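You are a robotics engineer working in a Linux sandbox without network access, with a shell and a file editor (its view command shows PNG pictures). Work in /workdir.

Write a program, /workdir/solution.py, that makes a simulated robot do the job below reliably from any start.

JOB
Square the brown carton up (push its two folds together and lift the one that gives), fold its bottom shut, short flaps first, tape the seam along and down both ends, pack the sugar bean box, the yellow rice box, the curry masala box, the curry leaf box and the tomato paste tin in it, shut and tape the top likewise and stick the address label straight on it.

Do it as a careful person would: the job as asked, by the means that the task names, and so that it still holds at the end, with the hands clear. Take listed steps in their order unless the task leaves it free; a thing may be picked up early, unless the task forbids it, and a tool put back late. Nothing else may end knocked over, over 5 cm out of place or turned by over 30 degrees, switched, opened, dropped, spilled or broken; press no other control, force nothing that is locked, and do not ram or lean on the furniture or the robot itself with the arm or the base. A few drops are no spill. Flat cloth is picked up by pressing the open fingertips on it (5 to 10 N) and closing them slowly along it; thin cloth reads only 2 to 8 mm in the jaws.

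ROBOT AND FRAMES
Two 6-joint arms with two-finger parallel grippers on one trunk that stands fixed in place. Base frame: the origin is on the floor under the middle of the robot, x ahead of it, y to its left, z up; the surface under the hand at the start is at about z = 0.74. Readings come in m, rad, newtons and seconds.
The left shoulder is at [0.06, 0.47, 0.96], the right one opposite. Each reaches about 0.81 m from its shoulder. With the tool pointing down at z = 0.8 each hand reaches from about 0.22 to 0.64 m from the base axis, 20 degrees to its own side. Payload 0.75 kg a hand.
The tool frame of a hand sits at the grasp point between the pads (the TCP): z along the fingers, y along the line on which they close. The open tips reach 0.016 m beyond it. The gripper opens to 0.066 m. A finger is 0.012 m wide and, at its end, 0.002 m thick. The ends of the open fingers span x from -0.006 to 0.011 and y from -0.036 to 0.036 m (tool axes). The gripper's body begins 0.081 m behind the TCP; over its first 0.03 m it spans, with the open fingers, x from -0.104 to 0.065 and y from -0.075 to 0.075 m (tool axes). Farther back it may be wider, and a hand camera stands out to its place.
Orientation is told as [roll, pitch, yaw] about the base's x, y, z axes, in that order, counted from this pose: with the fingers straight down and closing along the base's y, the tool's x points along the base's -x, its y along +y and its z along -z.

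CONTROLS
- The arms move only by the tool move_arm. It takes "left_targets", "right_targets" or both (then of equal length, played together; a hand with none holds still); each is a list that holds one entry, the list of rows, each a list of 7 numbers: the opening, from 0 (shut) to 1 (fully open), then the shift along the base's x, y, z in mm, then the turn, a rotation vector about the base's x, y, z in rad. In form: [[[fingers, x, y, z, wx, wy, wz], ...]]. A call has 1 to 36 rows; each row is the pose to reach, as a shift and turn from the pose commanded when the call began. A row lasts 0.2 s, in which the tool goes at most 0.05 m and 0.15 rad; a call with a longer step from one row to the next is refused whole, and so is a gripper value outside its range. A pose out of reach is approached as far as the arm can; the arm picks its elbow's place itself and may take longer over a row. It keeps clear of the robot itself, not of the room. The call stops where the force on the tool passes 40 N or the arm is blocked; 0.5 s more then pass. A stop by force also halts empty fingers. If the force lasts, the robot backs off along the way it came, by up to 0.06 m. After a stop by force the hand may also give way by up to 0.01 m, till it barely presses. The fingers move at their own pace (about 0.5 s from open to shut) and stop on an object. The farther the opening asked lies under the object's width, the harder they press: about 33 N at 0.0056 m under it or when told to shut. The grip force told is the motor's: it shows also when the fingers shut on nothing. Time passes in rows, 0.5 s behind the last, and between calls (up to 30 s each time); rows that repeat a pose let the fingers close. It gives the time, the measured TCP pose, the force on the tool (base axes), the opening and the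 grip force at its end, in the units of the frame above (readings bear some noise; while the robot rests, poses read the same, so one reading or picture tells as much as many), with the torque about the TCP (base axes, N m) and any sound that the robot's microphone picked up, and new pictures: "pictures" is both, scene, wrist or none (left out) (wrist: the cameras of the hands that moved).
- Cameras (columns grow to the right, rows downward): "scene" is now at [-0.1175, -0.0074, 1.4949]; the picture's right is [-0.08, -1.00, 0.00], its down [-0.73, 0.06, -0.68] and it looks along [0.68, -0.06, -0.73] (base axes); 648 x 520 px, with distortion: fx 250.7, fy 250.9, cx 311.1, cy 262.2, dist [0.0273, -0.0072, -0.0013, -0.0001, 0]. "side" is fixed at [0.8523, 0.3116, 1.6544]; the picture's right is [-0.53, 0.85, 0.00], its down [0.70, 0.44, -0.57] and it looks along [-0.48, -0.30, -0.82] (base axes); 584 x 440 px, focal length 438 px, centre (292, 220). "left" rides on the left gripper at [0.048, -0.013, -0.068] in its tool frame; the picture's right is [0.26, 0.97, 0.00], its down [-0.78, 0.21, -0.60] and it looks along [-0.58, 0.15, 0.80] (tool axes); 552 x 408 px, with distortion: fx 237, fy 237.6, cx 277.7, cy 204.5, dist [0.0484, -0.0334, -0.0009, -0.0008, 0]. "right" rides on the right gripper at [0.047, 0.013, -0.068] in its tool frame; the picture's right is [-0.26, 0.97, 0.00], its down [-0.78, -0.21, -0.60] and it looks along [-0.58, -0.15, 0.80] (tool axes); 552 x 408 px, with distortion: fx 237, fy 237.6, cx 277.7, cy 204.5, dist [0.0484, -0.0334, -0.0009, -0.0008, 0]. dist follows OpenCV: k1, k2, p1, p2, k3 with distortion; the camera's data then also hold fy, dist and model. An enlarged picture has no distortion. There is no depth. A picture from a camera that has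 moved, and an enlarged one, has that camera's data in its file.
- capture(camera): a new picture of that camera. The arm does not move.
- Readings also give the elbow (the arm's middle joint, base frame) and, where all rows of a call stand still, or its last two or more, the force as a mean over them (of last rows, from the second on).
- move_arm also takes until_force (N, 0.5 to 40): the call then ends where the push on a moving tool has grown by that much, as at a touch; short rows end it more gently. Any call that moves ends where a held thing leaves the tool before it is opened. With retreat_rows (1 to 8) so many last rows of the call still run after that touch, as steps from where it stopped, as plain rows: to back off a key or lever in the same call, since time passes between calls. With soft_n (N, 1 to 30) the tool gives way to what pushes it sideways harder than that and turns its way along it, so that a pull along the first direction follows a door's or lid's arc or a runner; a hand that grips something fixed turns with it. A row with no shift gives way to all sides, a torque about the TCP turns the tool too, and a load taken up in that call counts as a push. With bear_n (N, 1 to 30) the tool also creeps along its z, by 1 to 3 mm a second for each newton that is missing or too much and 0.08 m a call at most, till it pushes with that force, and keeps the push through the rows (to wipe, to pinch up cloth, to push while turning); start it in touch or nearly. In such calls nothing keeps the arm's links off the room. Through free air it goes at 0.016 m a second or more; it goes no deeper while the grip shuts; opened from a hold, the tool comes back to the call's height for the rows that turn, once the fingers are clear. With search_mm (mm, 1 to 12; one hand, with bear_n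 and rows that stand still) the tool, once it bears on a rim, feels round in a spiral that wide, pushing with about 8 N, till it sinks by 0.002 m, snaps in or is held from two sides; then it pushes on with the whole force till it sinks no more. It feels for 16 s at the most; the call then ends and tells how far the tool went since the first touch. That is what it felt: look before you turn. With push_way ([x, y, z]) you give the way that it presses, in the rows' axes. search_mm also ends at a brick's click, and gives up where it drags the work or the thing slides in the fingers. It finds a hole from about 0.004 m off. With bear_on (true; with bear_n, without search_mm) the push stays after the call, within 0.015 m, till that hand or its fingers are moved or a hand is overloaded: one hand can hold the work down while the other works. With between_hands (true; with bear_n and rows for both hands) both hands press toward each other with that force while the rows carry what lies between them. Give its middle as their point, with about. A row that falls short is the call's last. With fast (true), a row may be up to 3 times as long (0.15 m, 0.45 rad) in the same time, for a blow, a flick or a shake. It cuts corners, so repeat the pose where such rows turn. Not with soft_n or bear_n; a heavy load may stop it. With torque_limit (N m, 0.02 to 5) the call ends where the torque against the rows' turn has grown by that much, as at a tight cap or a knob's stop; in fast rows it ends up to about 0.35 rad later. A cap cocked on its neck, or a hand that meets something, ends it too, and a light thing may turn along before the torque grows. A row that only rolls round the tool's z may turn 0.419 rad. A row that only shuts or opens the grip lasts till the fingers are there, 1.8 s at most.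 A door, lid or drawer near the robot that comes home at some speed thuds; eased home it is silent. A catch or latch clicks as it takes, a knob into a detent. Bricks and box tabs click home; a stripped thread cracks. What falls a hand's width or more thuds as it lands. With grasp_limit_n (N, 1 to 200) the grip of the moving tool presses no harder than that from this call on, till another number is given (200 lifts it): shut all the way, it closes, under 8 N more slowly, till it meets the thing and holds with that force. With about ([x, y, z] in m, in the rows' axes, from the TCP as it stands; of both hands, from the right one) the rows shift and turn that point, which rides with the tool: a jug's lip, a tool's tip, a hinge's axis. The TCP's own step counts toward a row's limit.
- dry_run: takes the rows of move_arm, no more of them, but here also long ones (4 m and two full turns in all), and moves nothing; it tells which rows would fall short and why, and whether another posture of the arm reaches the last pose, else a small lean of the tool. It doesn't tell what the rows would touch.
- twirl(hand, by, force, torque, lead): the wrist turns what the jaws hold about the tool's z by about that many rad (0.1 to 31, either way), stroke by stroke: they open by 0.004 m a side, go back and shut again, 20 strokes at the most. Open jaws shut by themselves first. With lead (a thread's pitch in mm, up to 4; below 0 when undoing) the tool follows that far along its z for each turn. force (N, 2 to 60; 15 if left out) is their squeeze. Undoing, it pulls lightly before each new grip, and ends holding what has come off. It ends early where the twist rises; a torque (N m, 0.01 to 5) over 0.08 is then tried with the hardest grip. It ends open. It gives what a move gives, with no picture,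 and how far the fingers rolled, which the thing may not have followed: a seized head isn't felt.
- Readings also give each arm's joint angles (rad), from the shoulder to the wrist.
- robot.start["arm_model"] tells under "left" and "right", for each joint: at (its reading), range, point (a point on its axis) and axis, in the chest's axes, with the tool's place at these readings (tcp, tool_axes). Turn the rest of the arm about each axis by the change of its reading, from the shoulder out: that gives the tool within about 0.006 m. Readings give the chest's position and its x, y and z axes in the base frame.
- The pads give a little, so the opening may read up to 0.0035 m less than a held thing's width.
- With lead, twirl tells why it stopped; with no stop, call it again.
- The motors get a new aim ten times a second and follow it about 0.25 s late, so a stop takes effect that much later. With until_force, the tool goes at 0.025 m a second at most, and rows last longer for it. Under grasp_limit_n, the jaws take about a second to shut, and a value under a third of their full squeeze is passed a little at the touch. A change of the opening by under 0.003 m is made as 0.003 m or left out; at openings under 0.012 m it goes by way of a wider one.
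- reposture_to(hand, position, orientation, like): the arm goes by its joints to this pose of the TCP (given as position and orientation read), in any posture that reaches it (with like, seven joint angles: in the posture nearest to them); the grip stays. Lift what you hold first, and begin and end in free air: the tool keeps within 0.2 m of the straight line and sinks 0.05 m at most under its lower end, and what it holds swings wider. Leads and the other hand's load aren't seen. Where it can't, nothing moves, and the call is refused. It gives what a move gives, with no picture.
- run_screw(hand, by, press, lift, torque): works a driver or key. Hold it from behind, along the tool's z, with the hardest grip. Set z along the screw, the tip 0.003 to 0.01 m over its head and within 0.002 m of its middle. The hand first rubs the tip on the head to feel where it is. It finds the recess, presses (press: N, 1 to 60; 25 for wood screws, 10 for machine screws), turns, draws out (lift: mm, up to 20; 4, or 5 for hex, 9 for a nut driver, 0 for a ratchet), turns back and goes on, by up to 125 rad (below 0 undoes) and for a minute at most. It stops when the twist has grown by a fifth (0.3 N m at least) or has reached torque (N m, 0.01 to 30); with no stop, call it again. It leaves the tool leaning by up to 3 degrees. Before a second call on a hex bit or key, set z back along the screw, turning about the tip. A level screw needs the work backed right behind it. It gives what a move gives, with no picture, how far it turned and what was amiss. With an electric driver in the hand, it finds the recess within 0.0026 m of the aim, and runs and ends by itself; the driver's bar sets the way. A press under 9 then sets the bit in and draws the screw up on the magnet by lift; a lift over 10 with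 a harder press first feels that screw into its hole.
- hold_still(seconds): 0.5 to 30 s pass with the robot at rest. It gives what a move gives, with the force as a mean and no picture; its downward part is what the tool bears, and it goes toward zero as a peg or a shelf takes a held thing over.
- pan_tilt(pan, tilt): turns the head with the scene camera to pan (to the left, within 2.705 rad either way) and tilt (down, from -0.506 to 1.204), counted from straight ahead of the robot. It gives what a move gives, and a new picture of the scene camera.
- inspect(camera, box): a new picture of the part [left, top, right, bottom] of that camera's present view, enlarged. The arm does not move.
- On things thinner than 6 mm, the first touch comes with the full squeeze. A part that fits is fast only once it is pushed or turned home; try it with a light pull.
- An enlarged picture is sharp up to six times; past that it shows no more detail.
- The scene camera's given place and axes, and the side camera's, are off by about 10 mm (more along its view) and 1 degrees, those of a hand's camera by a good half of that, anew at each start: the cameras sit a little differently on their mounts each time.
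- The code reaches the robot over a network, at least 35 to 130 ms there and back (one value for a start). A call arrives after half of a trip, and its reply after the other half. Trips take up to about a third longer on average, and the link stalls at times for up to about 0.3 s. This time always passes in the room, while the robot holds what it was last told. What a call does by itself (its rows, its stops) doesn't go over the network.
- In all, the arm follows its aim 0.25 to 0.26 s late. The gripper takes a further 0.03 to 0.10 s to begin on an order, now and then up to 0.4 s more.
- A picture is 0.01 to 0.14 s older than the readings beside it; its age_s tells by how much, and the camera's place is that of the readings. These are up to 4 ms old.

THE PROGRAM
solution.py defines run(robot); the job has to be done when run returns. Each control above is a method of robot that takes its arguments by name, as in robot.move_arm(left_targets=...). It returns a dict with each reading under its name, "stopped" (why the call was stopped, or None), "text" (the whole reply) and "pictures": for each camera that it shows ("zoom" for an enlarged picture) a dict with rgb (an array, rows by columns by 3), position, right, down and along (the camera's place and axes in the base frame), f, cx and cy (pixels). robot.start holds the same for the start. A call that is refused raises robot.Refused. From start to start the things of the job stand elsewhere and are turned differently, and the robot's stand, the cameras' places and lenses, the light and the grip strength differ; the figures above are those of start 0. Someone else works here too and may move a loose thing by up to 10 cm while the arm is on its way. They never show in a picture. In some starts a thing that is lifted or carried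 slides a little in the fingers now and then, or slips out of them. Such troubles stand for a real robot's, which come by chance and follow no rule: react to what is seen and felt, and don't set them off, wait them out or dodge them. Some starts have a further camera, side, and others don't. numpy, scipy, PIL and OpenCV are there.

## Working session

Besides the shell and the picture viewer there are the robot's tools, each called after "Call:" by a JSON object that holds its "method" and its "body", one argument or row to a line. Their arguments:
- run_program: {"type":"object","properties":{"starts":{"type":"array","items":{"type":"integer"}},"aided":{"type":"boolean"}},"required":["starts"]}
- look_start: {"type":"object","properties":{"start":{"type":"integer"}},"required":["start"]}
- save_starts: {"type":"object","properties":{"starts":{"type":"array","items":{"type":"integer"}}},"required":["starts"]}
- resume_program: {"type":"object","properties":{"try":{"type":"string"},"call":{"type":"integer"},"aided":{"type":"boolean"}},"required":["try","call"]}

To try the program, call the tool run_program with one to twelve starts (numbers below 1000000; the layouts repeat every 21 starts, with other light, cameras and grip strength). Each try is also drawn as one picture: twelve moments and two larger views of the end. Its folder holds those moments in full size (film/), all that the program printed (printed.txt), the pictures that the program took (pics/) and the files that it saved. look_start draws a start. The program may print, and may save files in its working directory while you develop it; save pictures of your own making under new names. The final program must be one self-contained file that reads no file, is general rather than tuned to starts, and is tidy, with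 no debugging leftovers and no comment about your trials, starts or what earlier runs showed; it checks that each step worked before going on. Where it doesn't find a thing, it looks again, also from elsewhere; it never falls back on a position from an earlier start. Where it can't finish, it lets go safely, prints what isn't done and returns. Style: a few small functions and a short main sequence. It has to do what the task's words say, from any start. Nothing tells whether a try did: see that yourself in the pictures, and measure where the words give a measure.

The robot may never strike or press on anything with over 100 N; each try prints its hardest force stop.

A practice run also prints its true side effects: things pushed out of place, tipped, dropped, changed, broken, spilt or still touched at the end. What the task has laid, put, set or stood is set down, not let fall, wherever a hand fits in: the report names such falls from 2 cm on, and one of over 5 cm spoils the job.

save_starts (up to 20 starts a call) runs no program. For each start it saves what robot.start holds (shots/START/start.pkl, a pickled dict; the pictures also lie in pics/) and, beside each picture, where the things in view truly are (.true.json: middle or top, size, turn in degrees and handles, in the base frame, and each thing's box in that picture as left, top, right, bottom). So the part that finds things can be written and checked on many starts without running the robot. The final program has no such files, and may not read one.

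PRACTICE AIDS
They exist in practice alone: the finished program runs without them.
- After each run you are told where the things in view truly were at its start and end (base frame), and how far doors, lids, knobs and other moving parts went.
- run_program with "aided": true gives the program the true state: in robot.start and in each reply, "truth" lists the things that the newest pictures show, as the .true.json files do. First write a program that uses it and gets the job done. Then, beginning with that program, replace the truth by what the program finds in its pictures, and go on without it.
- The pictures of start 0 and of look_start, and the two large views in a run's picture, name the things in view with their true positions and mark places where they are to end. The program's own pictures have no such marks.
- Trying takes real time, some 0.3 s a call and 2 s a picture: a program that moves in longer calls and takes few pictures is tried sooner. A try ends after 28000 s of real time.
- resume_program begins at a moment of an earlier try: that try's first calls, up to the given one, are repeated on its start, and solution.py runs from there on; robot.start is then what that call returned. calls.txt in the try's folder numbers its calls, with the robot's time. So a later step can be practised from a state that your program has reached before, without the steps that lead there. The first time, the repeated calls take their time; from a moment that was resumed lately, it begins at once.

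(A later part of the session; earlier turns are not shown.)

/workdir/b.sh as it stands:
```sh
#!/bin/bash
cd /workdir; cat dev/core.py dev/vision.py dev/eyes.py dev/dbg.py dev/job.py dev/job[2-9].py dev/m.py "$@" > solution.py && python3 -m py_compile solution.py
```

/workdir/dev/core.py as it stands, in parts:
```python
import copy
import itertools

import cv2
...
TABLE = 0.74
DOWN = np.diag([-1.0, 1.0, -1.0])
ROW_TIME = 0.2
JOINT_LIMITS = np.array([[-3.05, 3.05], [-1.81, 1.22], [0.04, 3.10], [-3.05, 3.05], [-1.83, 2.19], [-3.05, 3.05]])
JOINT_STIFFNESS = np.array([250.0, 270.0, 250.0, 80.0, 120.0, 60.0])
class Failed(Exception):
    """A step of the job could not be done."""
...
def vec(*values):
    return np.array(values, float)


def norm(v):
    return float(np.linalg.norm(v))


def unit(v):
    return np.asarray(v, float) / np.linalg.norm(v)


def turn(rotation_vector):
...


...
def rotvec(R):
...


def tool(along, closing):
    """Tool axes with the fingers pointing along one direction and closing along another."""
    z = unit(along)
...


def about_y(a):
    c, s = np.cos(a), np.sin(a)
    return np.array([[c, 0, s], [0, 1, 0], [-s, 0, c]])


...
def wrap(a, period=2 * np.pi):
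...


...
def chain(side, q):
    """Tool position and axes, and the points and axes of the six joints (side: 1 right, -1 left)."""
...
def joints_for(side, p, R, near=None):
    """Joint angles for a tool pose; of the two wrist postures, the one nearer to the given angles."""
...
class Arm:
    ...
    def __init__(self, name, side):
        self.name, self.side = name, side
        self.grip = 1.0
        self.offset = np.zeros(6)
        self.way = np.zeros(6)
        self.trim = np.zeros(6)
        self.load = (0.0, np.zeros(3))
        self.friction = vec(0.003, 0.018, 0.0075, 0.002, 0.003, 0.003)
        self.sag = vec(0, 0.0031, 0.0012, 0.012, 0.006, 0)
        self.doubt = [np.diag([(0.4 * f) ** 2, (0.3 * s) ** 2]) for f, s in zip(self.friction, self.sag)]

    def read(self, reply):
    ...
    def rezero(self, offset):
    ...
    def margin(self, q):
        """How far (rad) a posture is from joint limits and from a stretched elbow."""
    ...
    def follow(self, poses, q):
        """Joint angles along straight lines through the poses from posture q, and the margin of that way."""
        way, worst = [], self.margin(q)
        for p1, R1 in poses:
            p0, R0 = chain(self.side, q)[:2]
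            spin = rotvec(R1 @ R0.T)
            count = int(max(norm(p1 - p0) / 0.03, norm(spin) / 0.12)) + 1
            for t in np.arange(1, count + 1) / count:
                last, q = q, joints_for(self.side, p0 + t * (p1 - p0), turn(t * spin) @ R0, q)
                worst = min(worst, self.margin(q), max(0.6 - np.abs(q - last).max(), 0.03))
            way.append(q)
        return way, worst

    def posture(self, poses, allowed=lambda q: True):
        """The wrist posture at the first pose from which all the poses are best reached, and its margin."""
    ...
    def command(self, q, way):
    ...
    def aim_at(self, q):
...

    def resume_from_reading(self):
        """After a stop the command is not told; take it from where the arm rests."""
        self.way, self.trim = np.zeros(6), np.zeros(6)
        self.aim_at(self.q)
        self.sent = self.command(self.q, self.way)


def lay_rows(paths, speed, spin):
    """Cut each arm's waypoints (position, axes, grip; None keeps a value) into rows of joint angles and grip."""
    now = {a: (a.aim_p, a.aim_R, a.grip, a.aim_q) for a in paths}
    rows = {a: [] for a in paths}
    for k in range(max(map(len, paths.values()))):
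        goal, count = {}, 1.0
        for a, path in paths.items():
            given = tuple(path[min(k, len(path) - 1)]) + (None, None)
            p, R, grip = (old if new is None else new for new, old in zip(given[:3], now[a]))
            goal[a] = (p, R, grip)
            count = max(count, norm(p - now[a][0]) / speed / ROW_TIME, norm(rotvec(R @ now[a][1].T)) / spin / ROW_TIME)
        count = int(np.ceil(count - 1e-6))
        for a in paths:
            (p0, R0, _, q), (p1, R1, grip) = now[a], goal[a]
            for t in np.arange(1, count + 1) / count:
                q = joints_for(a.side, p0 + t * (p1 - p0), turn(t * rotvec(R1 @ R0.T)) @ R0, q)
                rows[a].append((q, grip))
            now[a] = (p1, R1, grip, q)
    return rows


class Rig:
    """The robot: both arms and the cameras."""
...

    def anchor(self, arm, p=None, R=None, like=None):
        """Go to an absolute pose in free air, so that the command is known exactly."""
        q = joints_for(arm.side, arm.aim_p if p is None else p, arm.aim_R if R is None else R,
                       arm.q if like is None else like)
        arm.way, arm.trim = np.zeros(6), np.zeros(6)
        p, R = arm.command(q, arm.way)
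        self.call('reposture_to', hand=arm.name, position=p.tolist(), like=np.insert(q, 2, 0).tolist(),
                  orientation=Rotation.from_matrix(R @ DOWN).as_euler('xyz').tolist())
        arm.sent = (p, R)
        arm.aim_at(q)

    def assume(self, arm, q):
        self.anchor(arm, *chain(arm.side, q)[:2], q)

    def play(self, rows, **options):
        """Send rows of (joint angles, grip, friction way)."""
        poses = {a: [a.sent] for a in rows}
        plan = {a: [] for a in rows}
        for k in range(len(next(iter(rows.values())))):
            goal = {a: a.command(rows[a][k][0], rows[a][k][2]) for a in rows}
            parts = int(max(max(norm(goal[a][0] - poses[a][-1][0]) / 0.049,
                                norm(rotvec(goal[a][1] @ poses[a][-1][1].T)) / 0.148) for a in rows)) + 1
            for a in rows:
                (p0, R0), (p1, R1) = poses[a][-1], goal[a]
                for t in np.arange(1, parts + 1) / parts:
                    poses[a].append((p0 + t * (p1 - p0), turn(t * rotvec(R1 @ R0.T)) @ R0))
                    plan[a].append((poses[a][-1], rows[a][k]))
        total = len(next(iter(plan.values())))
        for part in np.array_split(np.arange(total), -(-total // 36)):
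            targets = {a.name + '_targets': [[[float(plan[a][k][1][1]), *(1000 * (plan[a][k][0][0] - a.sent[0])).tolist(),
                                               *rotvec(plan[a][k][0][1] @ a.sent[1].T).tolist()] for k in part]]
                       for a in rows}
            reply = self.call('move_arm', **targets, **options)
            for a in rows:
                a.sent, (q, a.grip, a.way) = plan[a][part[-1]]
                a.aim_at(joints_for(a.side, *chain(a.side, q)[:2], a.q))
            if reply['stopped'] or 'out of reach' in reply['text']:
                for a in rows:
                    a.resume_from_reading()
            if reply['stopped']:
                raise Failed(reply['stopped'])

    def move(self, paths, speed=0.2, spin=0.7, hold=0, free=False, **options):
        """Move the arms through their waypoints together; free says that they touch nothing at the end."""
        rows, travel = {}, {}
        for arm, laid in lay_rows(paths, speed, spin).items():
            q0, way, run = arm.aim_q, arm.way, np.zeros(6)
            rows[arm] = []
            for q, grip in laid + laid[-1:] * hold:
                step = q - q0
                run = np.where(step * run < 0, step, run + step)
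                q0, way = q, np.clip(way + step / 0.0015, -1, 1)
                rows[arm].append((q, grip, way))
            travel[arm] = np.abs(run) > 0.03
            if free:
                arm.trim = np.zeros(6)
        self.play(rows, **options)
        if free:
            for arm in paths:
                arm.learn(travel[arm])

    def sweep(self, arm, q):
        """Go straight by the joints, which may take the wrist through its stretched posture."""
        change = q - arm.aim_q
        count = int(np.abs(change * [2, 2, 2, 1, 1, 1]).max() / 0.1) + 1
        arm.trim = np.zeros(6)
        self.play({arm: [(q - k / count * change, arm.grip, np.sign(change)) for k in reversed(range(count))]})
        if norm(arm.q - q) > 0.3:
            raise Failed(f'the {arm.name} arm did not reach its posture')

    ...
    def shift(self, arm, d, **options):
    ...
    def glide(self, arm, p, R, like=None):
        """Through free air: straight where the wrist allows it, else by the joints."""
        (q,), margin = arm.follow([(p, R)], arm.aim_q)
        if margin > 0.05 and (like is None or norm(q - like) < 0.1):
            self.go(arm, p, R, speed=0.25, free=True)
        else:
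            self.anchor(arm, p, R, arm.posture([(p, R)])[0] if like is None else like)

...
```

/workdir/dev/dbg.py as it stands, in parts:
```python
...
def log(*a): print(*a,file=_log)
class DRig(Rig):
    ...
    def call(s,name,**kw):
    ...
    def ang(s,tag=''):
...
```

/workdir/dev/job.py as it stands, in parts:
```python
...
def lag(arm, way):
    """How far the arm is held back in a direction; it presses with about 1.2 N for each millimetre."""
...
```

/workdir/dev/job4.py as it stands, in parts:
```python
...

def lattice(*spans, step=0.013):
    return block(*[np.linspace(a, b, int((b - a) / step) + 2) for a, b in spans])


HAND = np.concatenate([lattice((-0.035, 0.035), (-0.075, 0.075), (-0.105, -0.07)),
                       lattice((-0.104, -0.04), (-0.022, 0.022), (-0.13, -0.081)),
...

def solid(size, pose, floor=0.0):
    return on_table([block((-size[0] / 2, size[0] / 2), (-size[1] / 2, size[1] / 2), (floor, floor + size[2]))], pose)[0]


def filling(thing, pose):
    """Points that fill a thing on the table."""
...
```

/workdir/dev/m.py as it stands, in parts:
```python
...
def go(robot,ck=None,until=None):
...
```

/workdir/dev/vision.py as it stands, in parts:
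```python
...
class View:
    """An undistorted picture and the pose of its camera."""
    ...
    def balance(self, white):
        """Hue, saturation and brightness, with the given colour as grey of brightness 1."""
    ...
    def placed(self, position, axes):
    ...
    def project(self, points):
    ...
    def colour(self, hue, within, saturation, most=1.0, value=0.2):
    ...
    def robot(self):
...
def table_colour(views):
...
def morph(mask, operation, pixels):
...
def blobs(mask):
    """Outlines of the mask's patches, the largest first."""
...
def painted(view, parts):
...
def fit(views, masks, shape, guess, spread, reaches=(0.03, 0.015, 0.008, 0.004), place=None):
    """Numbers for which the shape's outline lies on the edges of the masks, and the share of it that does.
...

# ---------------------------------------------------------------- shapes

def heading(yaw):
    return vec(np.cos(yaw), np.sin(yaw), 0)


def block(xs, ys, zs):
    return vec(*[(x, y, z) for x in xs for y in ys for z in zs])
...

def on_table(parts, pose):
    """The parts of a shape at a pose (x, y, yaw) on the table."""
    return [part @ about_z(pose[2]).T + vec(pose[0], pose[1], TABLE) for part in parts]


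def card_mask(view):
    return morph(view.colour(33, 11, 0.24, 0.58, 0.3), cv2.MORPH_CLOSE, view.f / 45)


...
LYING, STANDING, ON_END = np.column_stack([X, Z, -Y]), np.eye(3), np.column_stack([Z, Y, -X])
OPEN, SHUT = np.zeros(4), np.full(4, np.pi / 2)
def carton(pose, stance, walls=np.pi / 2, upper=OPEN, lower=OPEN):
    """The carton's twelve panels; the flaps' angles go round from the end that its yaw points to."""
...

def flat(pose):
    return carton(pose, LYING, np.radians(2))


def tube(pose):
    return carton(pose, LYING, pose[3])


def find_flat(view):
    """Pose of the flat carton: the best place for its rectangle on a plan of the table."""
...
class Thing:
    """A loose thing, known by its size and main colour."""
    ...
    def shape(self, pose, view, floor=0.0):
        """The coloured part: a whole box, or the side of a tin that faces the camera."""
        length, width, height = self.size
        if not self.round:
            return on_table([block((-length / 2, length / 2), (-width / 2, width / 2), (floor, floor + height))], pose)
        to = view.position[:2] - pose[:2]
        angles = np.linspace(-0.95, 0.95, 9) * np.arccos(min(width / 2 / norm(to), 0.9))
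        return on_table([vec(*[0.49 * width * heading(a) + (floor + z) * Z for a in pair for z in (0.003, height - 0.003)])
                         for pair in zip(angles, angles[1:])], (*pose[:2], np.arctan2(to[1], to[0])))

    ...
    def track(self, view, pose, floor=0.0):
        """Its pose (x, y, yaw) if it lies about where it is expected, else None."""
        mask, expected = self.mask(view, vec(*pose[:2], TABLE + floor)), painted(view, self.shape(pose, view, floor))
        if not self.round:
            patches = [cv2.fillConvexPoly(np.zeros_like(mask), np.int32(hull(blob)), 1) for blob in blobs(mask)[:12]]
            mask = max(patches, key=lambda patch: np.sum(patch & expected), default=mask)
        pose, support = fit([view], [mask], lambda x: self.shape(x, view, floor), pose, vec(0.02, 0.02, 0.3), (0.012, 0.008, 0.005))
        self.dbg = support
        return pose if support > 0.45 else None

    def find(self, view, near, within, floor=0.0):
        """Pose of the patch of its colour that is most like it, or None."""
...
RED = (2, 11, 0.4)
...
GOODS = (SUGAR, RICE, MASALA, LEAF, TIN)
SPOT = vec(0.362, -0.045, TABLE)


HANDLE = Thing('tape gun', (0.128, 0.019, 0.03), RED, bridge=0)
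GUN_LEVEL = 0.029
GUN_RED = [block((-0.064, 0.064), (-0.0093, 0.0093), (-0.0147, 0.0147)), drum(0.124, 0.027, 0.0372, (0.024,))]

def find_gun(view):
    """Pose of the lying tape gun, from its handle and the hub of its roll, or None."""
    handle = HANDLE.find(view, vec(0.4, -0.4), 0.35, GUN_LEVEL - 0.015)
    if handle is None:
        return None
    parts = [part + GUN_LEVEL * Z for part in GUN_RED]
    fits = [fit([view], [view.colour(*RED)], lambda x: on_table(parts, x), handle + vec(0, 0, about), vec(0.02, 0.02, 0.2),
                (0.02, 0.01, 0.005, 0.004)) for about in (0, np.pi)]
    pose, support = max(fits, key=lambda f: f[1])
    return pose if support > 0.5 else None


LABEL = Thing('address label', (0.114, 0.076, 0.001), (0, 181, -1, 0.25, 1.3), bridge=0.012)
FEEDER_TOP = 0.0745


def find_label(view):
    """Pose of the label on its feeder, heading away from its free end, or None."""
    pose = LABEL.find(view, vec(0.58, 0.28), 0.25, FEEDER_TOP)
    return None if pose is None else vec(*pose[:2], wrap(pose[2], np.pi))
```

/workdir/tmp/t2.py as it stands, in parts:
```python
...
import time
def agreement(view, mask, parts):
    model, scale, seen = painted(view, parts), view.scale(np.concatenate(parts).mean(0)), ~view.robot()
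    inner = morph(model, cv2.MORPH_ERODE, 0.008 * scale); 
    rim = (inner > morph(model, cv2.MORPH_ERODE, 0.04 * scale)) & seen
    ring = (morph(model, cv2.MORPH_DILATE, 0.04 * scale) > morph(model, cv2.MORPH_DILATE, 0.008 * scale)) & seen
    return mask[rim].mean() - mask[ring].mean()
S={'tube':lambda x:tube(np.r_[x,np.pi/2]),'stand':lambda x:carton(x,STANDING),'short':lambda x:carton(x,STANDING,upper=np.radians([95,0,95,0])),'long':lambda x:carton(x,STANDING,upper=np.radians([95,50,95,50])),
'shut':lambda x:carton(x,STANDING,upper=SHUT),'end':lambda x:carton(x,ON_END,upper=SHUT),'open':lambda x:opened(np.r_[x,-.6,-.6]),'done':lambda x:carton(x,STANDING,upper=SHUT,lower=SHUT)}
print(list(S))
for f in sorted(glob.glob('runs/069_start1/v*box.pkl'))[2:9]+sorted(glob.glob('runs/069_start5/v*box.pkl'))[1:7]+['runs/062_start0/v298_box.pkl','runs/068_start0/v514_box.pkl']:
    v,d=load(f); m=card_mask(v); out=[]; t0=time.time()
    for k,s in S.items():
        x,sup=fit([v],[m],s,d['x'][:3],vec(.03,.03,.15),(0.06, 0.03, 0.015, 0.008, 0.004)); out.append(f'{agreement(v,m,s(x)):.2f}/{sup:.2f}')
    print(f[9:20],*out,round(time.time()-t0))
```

```bash
cd /workdir && mkdir -p dev/old && cp dev/core.py dev/vision.py dev/eyes.py dev/job*.py dev/m.py dev/dbg.py dev/old/ && rm -f dev/e[0-9]*.py dev/f[1-9].py dev/job_old.py dev/core_old.py && mkdir -p src && python3 - <<'E'
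s=open('dev/core.py').read()
s=s.replace("import copy\nimport itertools\n",'"""Erect a carton, tape its bottom, pack it, tape its top and label it."""\nimport copy\nimport itertools\nimport re\n')
s=s.replace('''def about_y(a):''','''def facing(along, closing, side=Z):
    """Of the two tool postures for these directions, the one with the hand's wide side (its -x) towards the given side."""
    return min((tool(along, s * closing) for s in (1, -1)), key=lambda R: R[:, 0] @ side)


def by_tip(tip, R, x=0.005):
    """The tool pose that puts the fingertips at a point; x picks a place across their 12 mm."""
    return tip - R @ vec(x, 0, TIP), R


def between(a, b, share):
    return a[0] + share * (b[0] - a[0]), turn(share * rotvec(b[1] @ a[1].T)) @ a[1]


def apart(a, b, metres, radians):
    """The distance of two poses, counted in steps of the given size."""
    return max(norm(b[0] - a[0]) / metres, norm(rotvec(b[1] @ a[1].T)) / radians)


def heading(yaw):
    return vec(np.cos(yaw), np.sin(yaw), 0)


def about_y(a):''')
s=s.replace("ROW_TIME = 0.2\n","TIP, JAWS = 0.0165, 0.066\nROW_TIME = 0.2\n")
s=s.replace('''        for p1, R1 in poses:
            p0, R0 = chain(self.side, q)[:2]
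            spin = rotvec(R1 @ R0.T)
            count = int(max(norm(p1 - p0) / 0.03, norm(spin) / 0.12)) + 1
            for t in np.arange(1, count + 1) / count:
                last, q = q, joints_for(self.side, p0 + t * (p1 - p0), turn(t * spin) @ R0, q)
''','''        for pose in poses:
            start = chain(self.side, q)[:2]
            count = int(apart(start, pose, 0.03, 0.12)) + 1
            for t in np.arange(1, count + 1) / count:
                last, q = q, joints_for(self.side, *between(start, pose, t), q)
''')
s=s.replace('''    def resume_from_reading(self):''','''    def lag(self, way):
        """How far the arm is held back in a direction; it presses with about 1.2 N for each millimetre."""
        return (self.aim_p - self.p) @ way

    def resume_from_reading(self):''')
s=s.replace('''            p, R, grip = (old if new is None else new for new, old in zip(given[:3], now[a]))
            goal[a] = (p, R, grip)
            count = max(count, norm(p - now[a][0]) / speed / ROW_TIME, norm(rotvec(R @ now[a][1].T)) / spin / ROW_TIME)
''','''            goal[a] = tuple(old if new is None else new for new, old in zip(given[:3], now[a]))
            count = max(count, apart(now[a], goal[a], speed * ROW_TIME, spin * ROW_TIME))
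''')
s=s.replace('''            (p0, R0, _, q), (p1, R1, grip) = now[a], goal[a]
            for t in np.arange(1, count + 1) / count:
                q = joints_for(a.side, p0 + t * (p1 - p0), turn(t * rotvec(R1 @ R0.T)) @ R0, q)
                rows[a].append((q, grip))
            now[a] = (p1, R1, grip, q)
    return rows
''','''            q = now[a][3]
            for t in np.arange(1, count + 1) / count:
                q = joints_for(a.side, *between(now[a], goal[a], t), q)
                rows[a].append((q, goal[a][2]))
            now[a] = (*goal[a], q)
    return rows


def next_call(rows):
    """The commands of one call, in steps that the robot accepts: (poses, their row, how many rows are done by then)."""
    now, steps = {a: a.sent for a in rows[0]}, []
    for k, row in enumerate(rows):
        goal = {a: a.command(q, way) for a, (q, _, way) in row.items()}
        count = int(max(apart(now[a], goal[a], 0.049, 0.148) for a in row)) + 1
        steps += [({a: between(now[a], goal[a], n / count) for a in row}, row, k + n // count) for n in range(1, count + 1)]
        now = goal
    return steps[:int(np.ceil(len(steps) / np.ceil(len(steps) / 36)))]
''')
a=s.index("    def anchor(self"); b=s.index("    def move(self")
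s=s[:a]+'''    def assume(self, arm, q):
        """Go to a posture through free air, by an absolute pose, so that the command is known exactly."""
        try:
            self.reposture(arm, q)
        except self.robot.Refused:
            raised = joints_for(arm.side, PARKED * [1, arm.side, 1], DOWN)[:3]
            for goal in (np.r_[raised, arm.aim_q[3:]], np.r_[raised, q[3:]], q):
                self.sweep(arm, goal)

    def reposture(self, arm, q):
        arm.way, arm.trim = np.zeros(6), np.zeros(6)
        p, R = arm.command(q, arm.way)
        self.call('reposture_to', hand=arm.name, position=p.tolist(), like=np.insert(q, 2, 0).tolist(),
                  orientation=Rotation.from_matrix(R @ DOWN).as_euler('xyz').tolist())
        arm.sent = (p, R)
        arm.aim_at(q)

    def park(self, *arms):
        for arm in arms or self.arms:
            if not self.parked(arm):
                self.assume(arm, joints_for(arm.side, PARKED * [1, arm.side, 1], DOWN))

    def parked(self, arm):
        return apart((arm.aim_p, arm.aim_R), (PARKED * [1, arm.side, 1], DOWN), 0.001, 0.01) < 1

    def play(self, rows, **options):
        """Send each arm's rows of (joint angles, grip, friction way); go on after a row that falls a little short."""
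        rows = [dict(zip(rows, row)) for row in zip(*rows.values())]
        while rows:
            steps = next_call(rows)
            targets = {a.name + '_targets': [[[float(row[a][1]), *(1000 * (poses[a][0] - a.sent[0])).tolist(),
                                               *rotvec(poses[a][1] @ a.sent[1].T).tolist()] for poses, row, _ in steps]]
                       for a in rows[0]}
            reply = self.call('move_arm', **targets, **options)
            short = re.findall(r'(left|right) hand out of reach.*?row (\\d+).*?short by ([\\d.]+) m', reply['text'])
            poses, row, done = steps[min((int(n) for _, n, _ in short), default=len(steps)) - 1]
            for a, (q, a.grip, a.way) in row.items():
                a.sent = a.command(a.q, a.way) if any(name == a.name for name, _, _ in short) else poses[a]
                a.aim_at(joints_for(a.side, *chain(a.side, q)[:2], a.q))
            if reply['stopped'] or any(float(metres) > 0.035 for _, _, metres in short):
                for a in row:
                    a.resume_from_reading()
                raise Failed(reply['stopped'] or 'a pose was out of reach')
            rows = rows[max(done, 1) if short else done:]

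'''+s[b:]
s=s.replace("JOINT_LIMITS =","PARKED = np.array([0.33, -0.42, 1.05])\nJOINT_LIMITS =")
s=s.replace("self.anchor(arm, p, R, arm.posture([(p, R)])[0] if like is None else like)","self.assume(arm, arm.posture([(p, R)])[0] if like is None else like)")
s=s.replace('''        self.play({arm: [(q - k / count * change, arm.grip, np.sign(change)) for k in reversed(range(count))]})
''','''        self.play({arm: [(q - k / count * change, arm.grip, np.sign(change)) for k in reversed(range(count))]})
''')
s+='''
    def withdraw(self, *arms):
        """Let go, draw the hands straight up and park them."""
        for arm in arms or self.arms:
            self.go(arm, grip=min(arm.width / JAWS + 0.3, 1), hold=2, grasp_limit_n=200)
            arm.load = NO_LOAD
        for arm in arms or self.arms:
            rises = [up for up in (0.2, 0.15, 0.1, 0.05) if arm.aim_p[2] + up < 1.12
                     and arm.follow([(arm.aim_p + up * Z, arm.aim_R)], arm.aim_q)[1] > 0.03]
            self.shift(arm, max(rises, default=0) * Z, speed=0.08)
        self.park(*arms)

    def retry(self, step, *arms, tries=3):
        """Do a step; if it fails, withdraw the arms and begin it anew."""
        for left in reversed(range(tries)):
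            try:
                return step()
            except (Failed, self.robot.Refused) as trouble:
                self.trouble(trouble)  #D
                if not left:
                    raise Failed(trouble) from None
                self.withdraw(*arms)
'''
s=s.replace("self.load = (0.0, np.zeros(3))","self.load = NO_LOAD").replace("JOINT_LIMITS =","NO_LOAD = (0.0, np.zeros(3))\nJOINT_LIMITS =",1)
open('src/a_core.py','w').write(s)

s=open('dev/vision.py').read()
s=s.replace('''def heading(yaw):
    return vec(np.cos(yaw), np.sin(yaw), 0)


''','')
s=s.replace('''

# ---------------------------------------------------------------- shapes
''','''

def agreement(view, mask, parts):
    """How much more of the mask lies just inside the shape's outline than just outside it."""
    model, scale, seen = painted(view, parts), view.scale(np.concatenate(parts).mean(0)), ~view.robot()
    cv2.drawContours(model, blobs(model), -1, 1, cv2.FILLED)
    inside, outside = ((morph(model, way, 0.04 * scale) != morph(model, way, 0.008 * scale)) & seen
                       for way in (cv2.MORPH_ERODE, cv2.MORPH_DILATE))
    return mask[inside].sum() / (inside.sum() + 1) - mask[outside].sum() / (outside.sum() + 1)


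# ---------------------------------------------------------------- shapes
''')
s=s.replace('''def on_table(parts, pose):''','''def lattice(*spans, step=0.013):
    return block(*[np.linspace(a, b, int((b - a) / step) + 2) for a, b in spans])


def on_table(parts, pose):''')
s=s.replace('''def card_mask(view):''','''def solid(size, pose, floor=0.0):
    return on_table([block((-size[0] / 2, size[0] / 2), (-size[1] / 2, size[1] / 2), (floor, floor + size[2]))], pose)[0]


def card_mask(view):''')
s=s.replace('''def flat(pose):
    return carton(pose, LYING, np.radians(2))


def tube(pose):
    return carton(pose, LYING, pose[3])
''','''def flat(x):
    return carton(x, LYING, np.radians(2))


def tube(x):
    return carton(x, LYING, x[3])


def upturned(x):
    """Standing on its top flaps; x[3] is the angle of the short bottom flaps, x[4] that of the long ones."""
    return carton(x, STANDING, upper=x[[3, 4, 3, 4]])


def on_end(x):
    return carton(x, ON_END, upper=SHUT)


def opened(x):
    """Upright and open; x[3] and x[4] are the angles of the long top flaps."""
    return carton(x, STANDING, upper=vec(0, x[3], 0, x[4]), lower=SHUT)


def closing(x):
    """Upright; x[3] is the angle of the short top flaps, x[4] that of the long ones."""
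    return carton(x, STANDING, upper=x[[3, 4, 3, 4]], lower=SHUT)
''')
s=s.replace("return on_table([block((-length / 2, length / 2), (-width / 2, width / 2), (floor, floor + height))], pose)","return [solid(self.size, pose, floor)]")
s=s.replace("        self.dbg = support\n","        self.dbg = support  #D\n")
s=s.replace("SPOT = vec(0.362, -0.045, TABLE)\n\n\n","")
a=s.index("def find_gun")
s=s[:a].rstrip('\n')+'''
LABEL = Thing('address label', (0.114, 0.076, 0.001), (0, 181, -1, 0.25, 1.3), bridge=0.012)
FEEDER_TOP = 0.0745


def track_gun(view, pose):
    """Pose of the lying tape gun near a guess, and the share of its red parts' outline that is found."""
    parts = [part + GUN_LEVEL * Z for part in GUN_RED]
    return fit([view], [view.colour(*RED)], lambda x: on_table(parts, x), pose, vec(0.02, 0.02, 0.2), (0.02, 0.01, 0.005, 0.004))


def find_gun(view, near):
    """Pose of the lying tape gun, from its handle and the hub of its roll, or None."""
    handle = HANDLE.find(view, near, 0.35, GUN_LEVEL - 0.015)
    if handle is None:
        return None
    pose, support = max((track_gun(view, handle + vec(0, 0, about)) for about in (0, np.pi)), key=lambda f: f[1])
    return vec(*pose[:2], wrap(pose[2])) if support > 0.5 else None


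def find_label(view, near):
    """Pose of the label on its feeder, heading away from its free end, or None."""
    pose = LABEL.find(view, near, 0.3, FEEDER_TOP)
    return None if pose is None else vec(*pose[:2], wrap(pose[2], np.pi))
'''
open('src/b_vision.py','w').write(s)
E
cat > src/c_eyes.py <<'E'


# ---------------------------------------------------------------- looking

SPOT = vec(0.362, -0.045, TABLE)
PLACES = [vec(x, y, TABLE) for y in (0.36, 0.12, -0.36, -0.12) for x in (0.33, 0.56)]


class Eyes:
    """The cameras, with their true places as far as they are known."""

    def __init__(self, rig):
        self.rig = rig
        self.whole = View(rig.robot.start['pictures']['scene'])
        self.white = {'scene': table_colour([self.whole])}
        self.fix = {name: np.zeros(6) for name in ('scene', 'left', 'right')}
        self.mount = {}
        for arm in rig.arms:
            view = View(rig.robot.start['pictures'][arm.name])
            self.mount[arm.name] = (arm.read_R.T @ (view.position - arm.read_p), arm.read_R.T @ view.axes)

    def on_head(self, view, fix):
        return view.placed(view.position + fix[:3], turn(fix[3:]) @ view.axes)

    def on_hand(self, view, name, p, R, fix):
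        position, axes = self.mount[name]
        return view.placed(p + R @ (position + fix[:3]), R @ turn(fix[3:]) @ axes)

    def scene(self, at=SPOT, half=0.3):
        """The scene camera's view, enlarged to so many metres either side of a point."""
        whole = self.on_head(self.whole, self.fix['scene'])
        middle, reach = whole.project(at), half * whole.scale(at) * whole.size / whole.size[0]
        box = np.r_[np.maximum(middle - reach, 0), np.minimum(middle + reach, whole.size)]
        view = View(self.rig.call('inspect', camera='scene', box=[int(b) for b in box])['pictures']['zoom'])
        return self.on_head(view, self.fix['scene']).balance(self.white['scene'])

    def hand(self, arm):
        view = View(self.rig.call('capture', camera=arm.name)['pictures'][arm.name])
        view = self.on_hand(view, arm.name, arm.p, arm.R, self.fix[arm.name])
        return view.balance(self.white[arm.name]) if arm.name in self.white else view

    def aimed(self, arm, target, along, distance, up):
        """The tool pose at which the hand's camera looks at a point."""
        position, axes = self.mount[arm.name]
        R = tool(along, -up) @ axes.T
        return target - distance * unit(along) - R @ position, R

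    def from_above(self, at):
        """A place as the nearer hand sees it."""
        arm = self.rig.left if at[1] > -0.05 else self.rig.right
        out = unit((at - vec(0.06, -0.47 * arm.side, 0)) * [1, 1, 0])
        postures = [joints_for(arm.side, *self.aimed(arm, at - 0.08 * out, lean * out - Z, 0.4, out)) for lean in (0.2, 0.5, 0.8, 1.1)]
        self.rig.sweep(arm, max(postures, key=lambda q: min(arm.margin(q), 0.1)))
        view = self.hand(arm)
        self.rig.park(arm)
        return view

    def seek(self, name, find, half, *stages):
        """What find(view, place) gives first, looking at each stage's places from the head and then from a hand."""
        for places in stages:
            for look, at in itertools.product((lambda at: self.scene(at, half), self.from_above), places):
                found = find(look(at), at)
                if found is not None:
                    return found
        raise Failed(f'the {name} was not found')


def survey(rig, eyes, arm, middle, dice, count=12):
    """Pictures of the flat carton from varied postures of one arm, each with its joint readings."""
    postures = []
    for _ in range(20000):
        along = heading(dice.uniform(0, 2 * np.pi)) * dice.uniform(0, 1.3) - Z
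        p, R = eyes.aimed(arm, middle + vec(*dice.uniform(-0.05, 0.05, 2), 0), along, dice.uniform(0.27, 0.38), dice.randn(3))
        q = joints_for(arm.side, p, R)
        if len(postures) >= count / 2:
            q = wrap(q * [1, 1, 1, 1, -1, 1] + [0, 0, 0, np.pi, 0, np.pi])
        if arm.margin(q) > 0.15 and all(0.15 < at[0] < 0.52 and at[1] * arm.side < 0.15 and at[2] > 0.95
                                        for at in (p, p - 0.2 * R[:, 2])):
            postures.append(q)
        if len(postures) == count:
            break
    shots = []
    while postures:
        q = postures.pop(int(np.argmin([norm(q - arm.q) for q in postures])))
        try:
            rig.reposture(arm, q)
        except rig.robot.Refused:
            continue
        shots.append((eyes.hand(arm), arm, arm.q - arm.offset))
    rig.park(arm)
    white = eyes.white.setdefault(arm.name, table_colour([view for view, _, _ in shots]))
    return [(view.balance(white), arm, q) for view, arm, q in shots]


def locate_flat(eyes):
    """The flat carton's pose, and the view that shows it."""
    guess = find_flat(eyes.scene(half=0.5))
    view = eyes.scene(vec(*guess[:2], TABLE), 0.3)
    return fit([view], [card_mask(view)], flat, guess, vec(0.03, 0.03, 0.1))[0], view


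def moved(before, after, reach):
    """How far a thing that reaches so far from its middle has moved between two poses."""
    return norm(vec(*(after - before)[:2], reach * wrap(after[2] - before[2])))


def calibrate(rig, eyes):
    """Find the joints' and cameras' true zero from views of the flat carton."""
    dice = np.random.RandomState(0)
    for _ in range(3):
        pose, scene = locate_flat(eyes)
        shots = [shot for arm in rig.arms for shot in survey(rig, eyes, arm, vec(*pose[:2], TABLE), dice)]
        if moved(pose, locate_flat(eyes)[0], 0.2) > 0.003:
            continue

        def place(x):
            fix = dict(zip(rig.arms, x[9:].reshape(2, 12)))
            return [eyes.on_head(scene, x[3:9])] + [
                eyes.on_hand(view, arm.name, *chain(arm.side, q + fix[arm][:6])[:2], fix[arm][6:]) for view, arm, q in shots]

        views = [scene] + [view for view, _, _ in shots]
        spread = np.r_[0.03, 0.03, 0.1, [0.012] * 3, [0.02] * 3, ([0.04] * 6 + [0.005] * 3 + [0.008] * 3) * 2]
        x, support = fit(views, [card_mask(v) for v in views], flat, np.r_[pose, np.zeros(30)],
                         spread, (0.08, 0.05, 0.03, 0.015, 0.008, 0.004, 0.003), place)
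        log('calibration', round(support, 2), len(shots), x[:3])  #D
        if support > 0.5:
            eyes.fix['scene'] = x[3:9]
            for arm, fix in zip(rig.arms, x[9:].reshape(2, 12)):
                arm.rezero(fix[:6])
                eyes.fix[arm.name] = fix[6:]
            return
    raise Failed('the flat carton was not seen well enough')


def fit_carton(view, shape, guess):
    """The numbers of a shape of the carton that suit a view best, or None if it has another shape."""
    mask, spread = card_mask(view), vec(0.03, 0.03, 0.15, 0.3, 0.3)[:len(guess)]
    best = (0.66, None)
    for dyaw, dx, dy in itertools.product((0, 0.4, -0.4), (0, 0.07, -0.07), (0, 0.07, -0.07)):
        x = fit([view], [mask], shape, guess + vec(dx, dy, dyaw, 0, 0)[:len(guess)], spread, (0.06, 0.03, 0.015, 0.008, 0.004))[0]
        best = max(best, (agreement(view, mask, shape(x)), x), key=lambda b: b[0])
        if best[0] > 0.75:
            break
    dbg_fit(view, shape, x if best[1] is None else best[1], best[0], (dyaw, dx, dy))  #D
    return best[1]


class Box:
    """Where the standing carton is: the middle of its rim, and its axes towards the near end (m) and the left side (w)."""

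    def __init__(self, pose, height):
        self.pose, self.top = pose[:3], vec(*pose[:2], TABLE + height)
        self.m = heading(pose[2])
        self.w = np.cross(self.m, Z)

    def at(self, along, across=0.0, up=0.0):
        return self.top + along * self.m + across * self.w + up * Z


class Job:
    """The robot, and what it knows of the things of the job."""

    def __init__(self, robot):
        self.rig = Rig(robot)
        self.eyes = Eyes(self.rig)
        self.carton = self.bench = self.gun = None

    def see(self, shape, *angles, near=None):
        """Find the carton in the expected shape, with the angles (degrees) that it should about have."""
        guess = np.r_[self.carton[:3] if near is None else near, np.radians(angles)]
        self.carton = self.eyes.seek('carton in the expected shape', lambda view, _: fit_carton(view, shape, guess), 0.3,
                                     [np.concatenate(shape(guess)).mean(0)])
        self.rig.ang()  #D
        return self.carton
E
grep -h "hold l" runs/06[2-9]*/log.txt | cut -c1-110; grep -h "shut r\|pinch" runs/062*/log.txt runs/069*/log.txt| cut -c1-110 | head -8
```

```text
[200] hold l p[ 0.28  -0.02   0.944] dp[ 1 -3 16] dR[-1.6 -1.  -0.2] f[-2 -2 20] w0.0651 q[ 1.2  0.5  1.3 -0.3
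[421] hold l p[0.299 0.003 0.859] dp[ 0 -3 15] dR[-1.1 -0.6 -0.1] f[-3  4 24] w0.066 q[ 1.2  0.6  1.5 -0.3  0.
[191] hold l p[ 0.284 -0.016  0.943] dp[ 2 -2 15] dR[-1.5 -1.   0.3] f[-1 -4 19] w0.065 q[ 1.2  0.5  1.3 -0.3 
[159] hold l p[ 0.283 -0.011  0.944] dp[ 1 -4 16] dR[-1.5 -0.9  0. ] f[-2 -2 22] w0.0653 q[ 1.2  0.5  1.3 -0.2
[160] hold l p[ 0.281 -0.015  0.945] dp[ 1 -4 17] dR[-2.  -1.   0.1] f[-2 -3 21] w0.0653 q[ 1.2  0.5  1.3 -0.3
[163] pinch l p[0.237 0.028 0.861] dp[ 1  1 -2] dR[ 0.3 -0.1 -0.3] f[ 0 -2  4] w0.0025 q[ 1.5  0.7  1.5 -1.   
[163] pinch r p[ 0.281 -0.212  0.862] dp[ 1  1 -1] dR[-0.3  0.1 -0.5] f[ 0 -4  2] w0.0025 q[ 1.3  0.2  2.5 -1.
[206] shut r p[ 0.406 -0.415  0.762] dp[ 2  0 -1] dR[-0.1 -0.4  0.4] f[-5 -1  3] w0.022 q[ 0.   0.5  2.6 -0.4 
[287] pinch l p[0.314 0.067 0.869] dp[ 1 -1 -3] dR[0.2 0.1 0.2] f[-1  7  6] w0.0028 q[ 1.4  0.6  2.  -1.8  1.2
[287] pinch r p[ 0.283 -0.099  0.878] dp[0 3 7] dR[ 1.5 -0.3 -0.2] f[ 0 -3 -1] w0.0025 q[ 1.5  0.7  1.9 -1.4  
[154] pinch l p[0.329 0.209 0.857] dp[ 0 -2 -1] dR[-0.5  0.2 -0. ] f[-2  4  4] w0.0022 q[ 1.3  0.4  2.4 -1.7  
[154] pinch r p[ 0.33  -0.033  0.857] dp[ 1  0 -2] dR[-0.4  0.   0.2] f[-2 -4  2] w0.0026 q[ 1.4  0.7  1.7 -1.
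[199] shut r p[ 0.419 -0.309  0.758] dp[-2 -3 -5] dR[-0.4  0.8  0.4] f[0 0 5] w0.0218 q[ 0.6  0.5  2.4 -2.6  0
```

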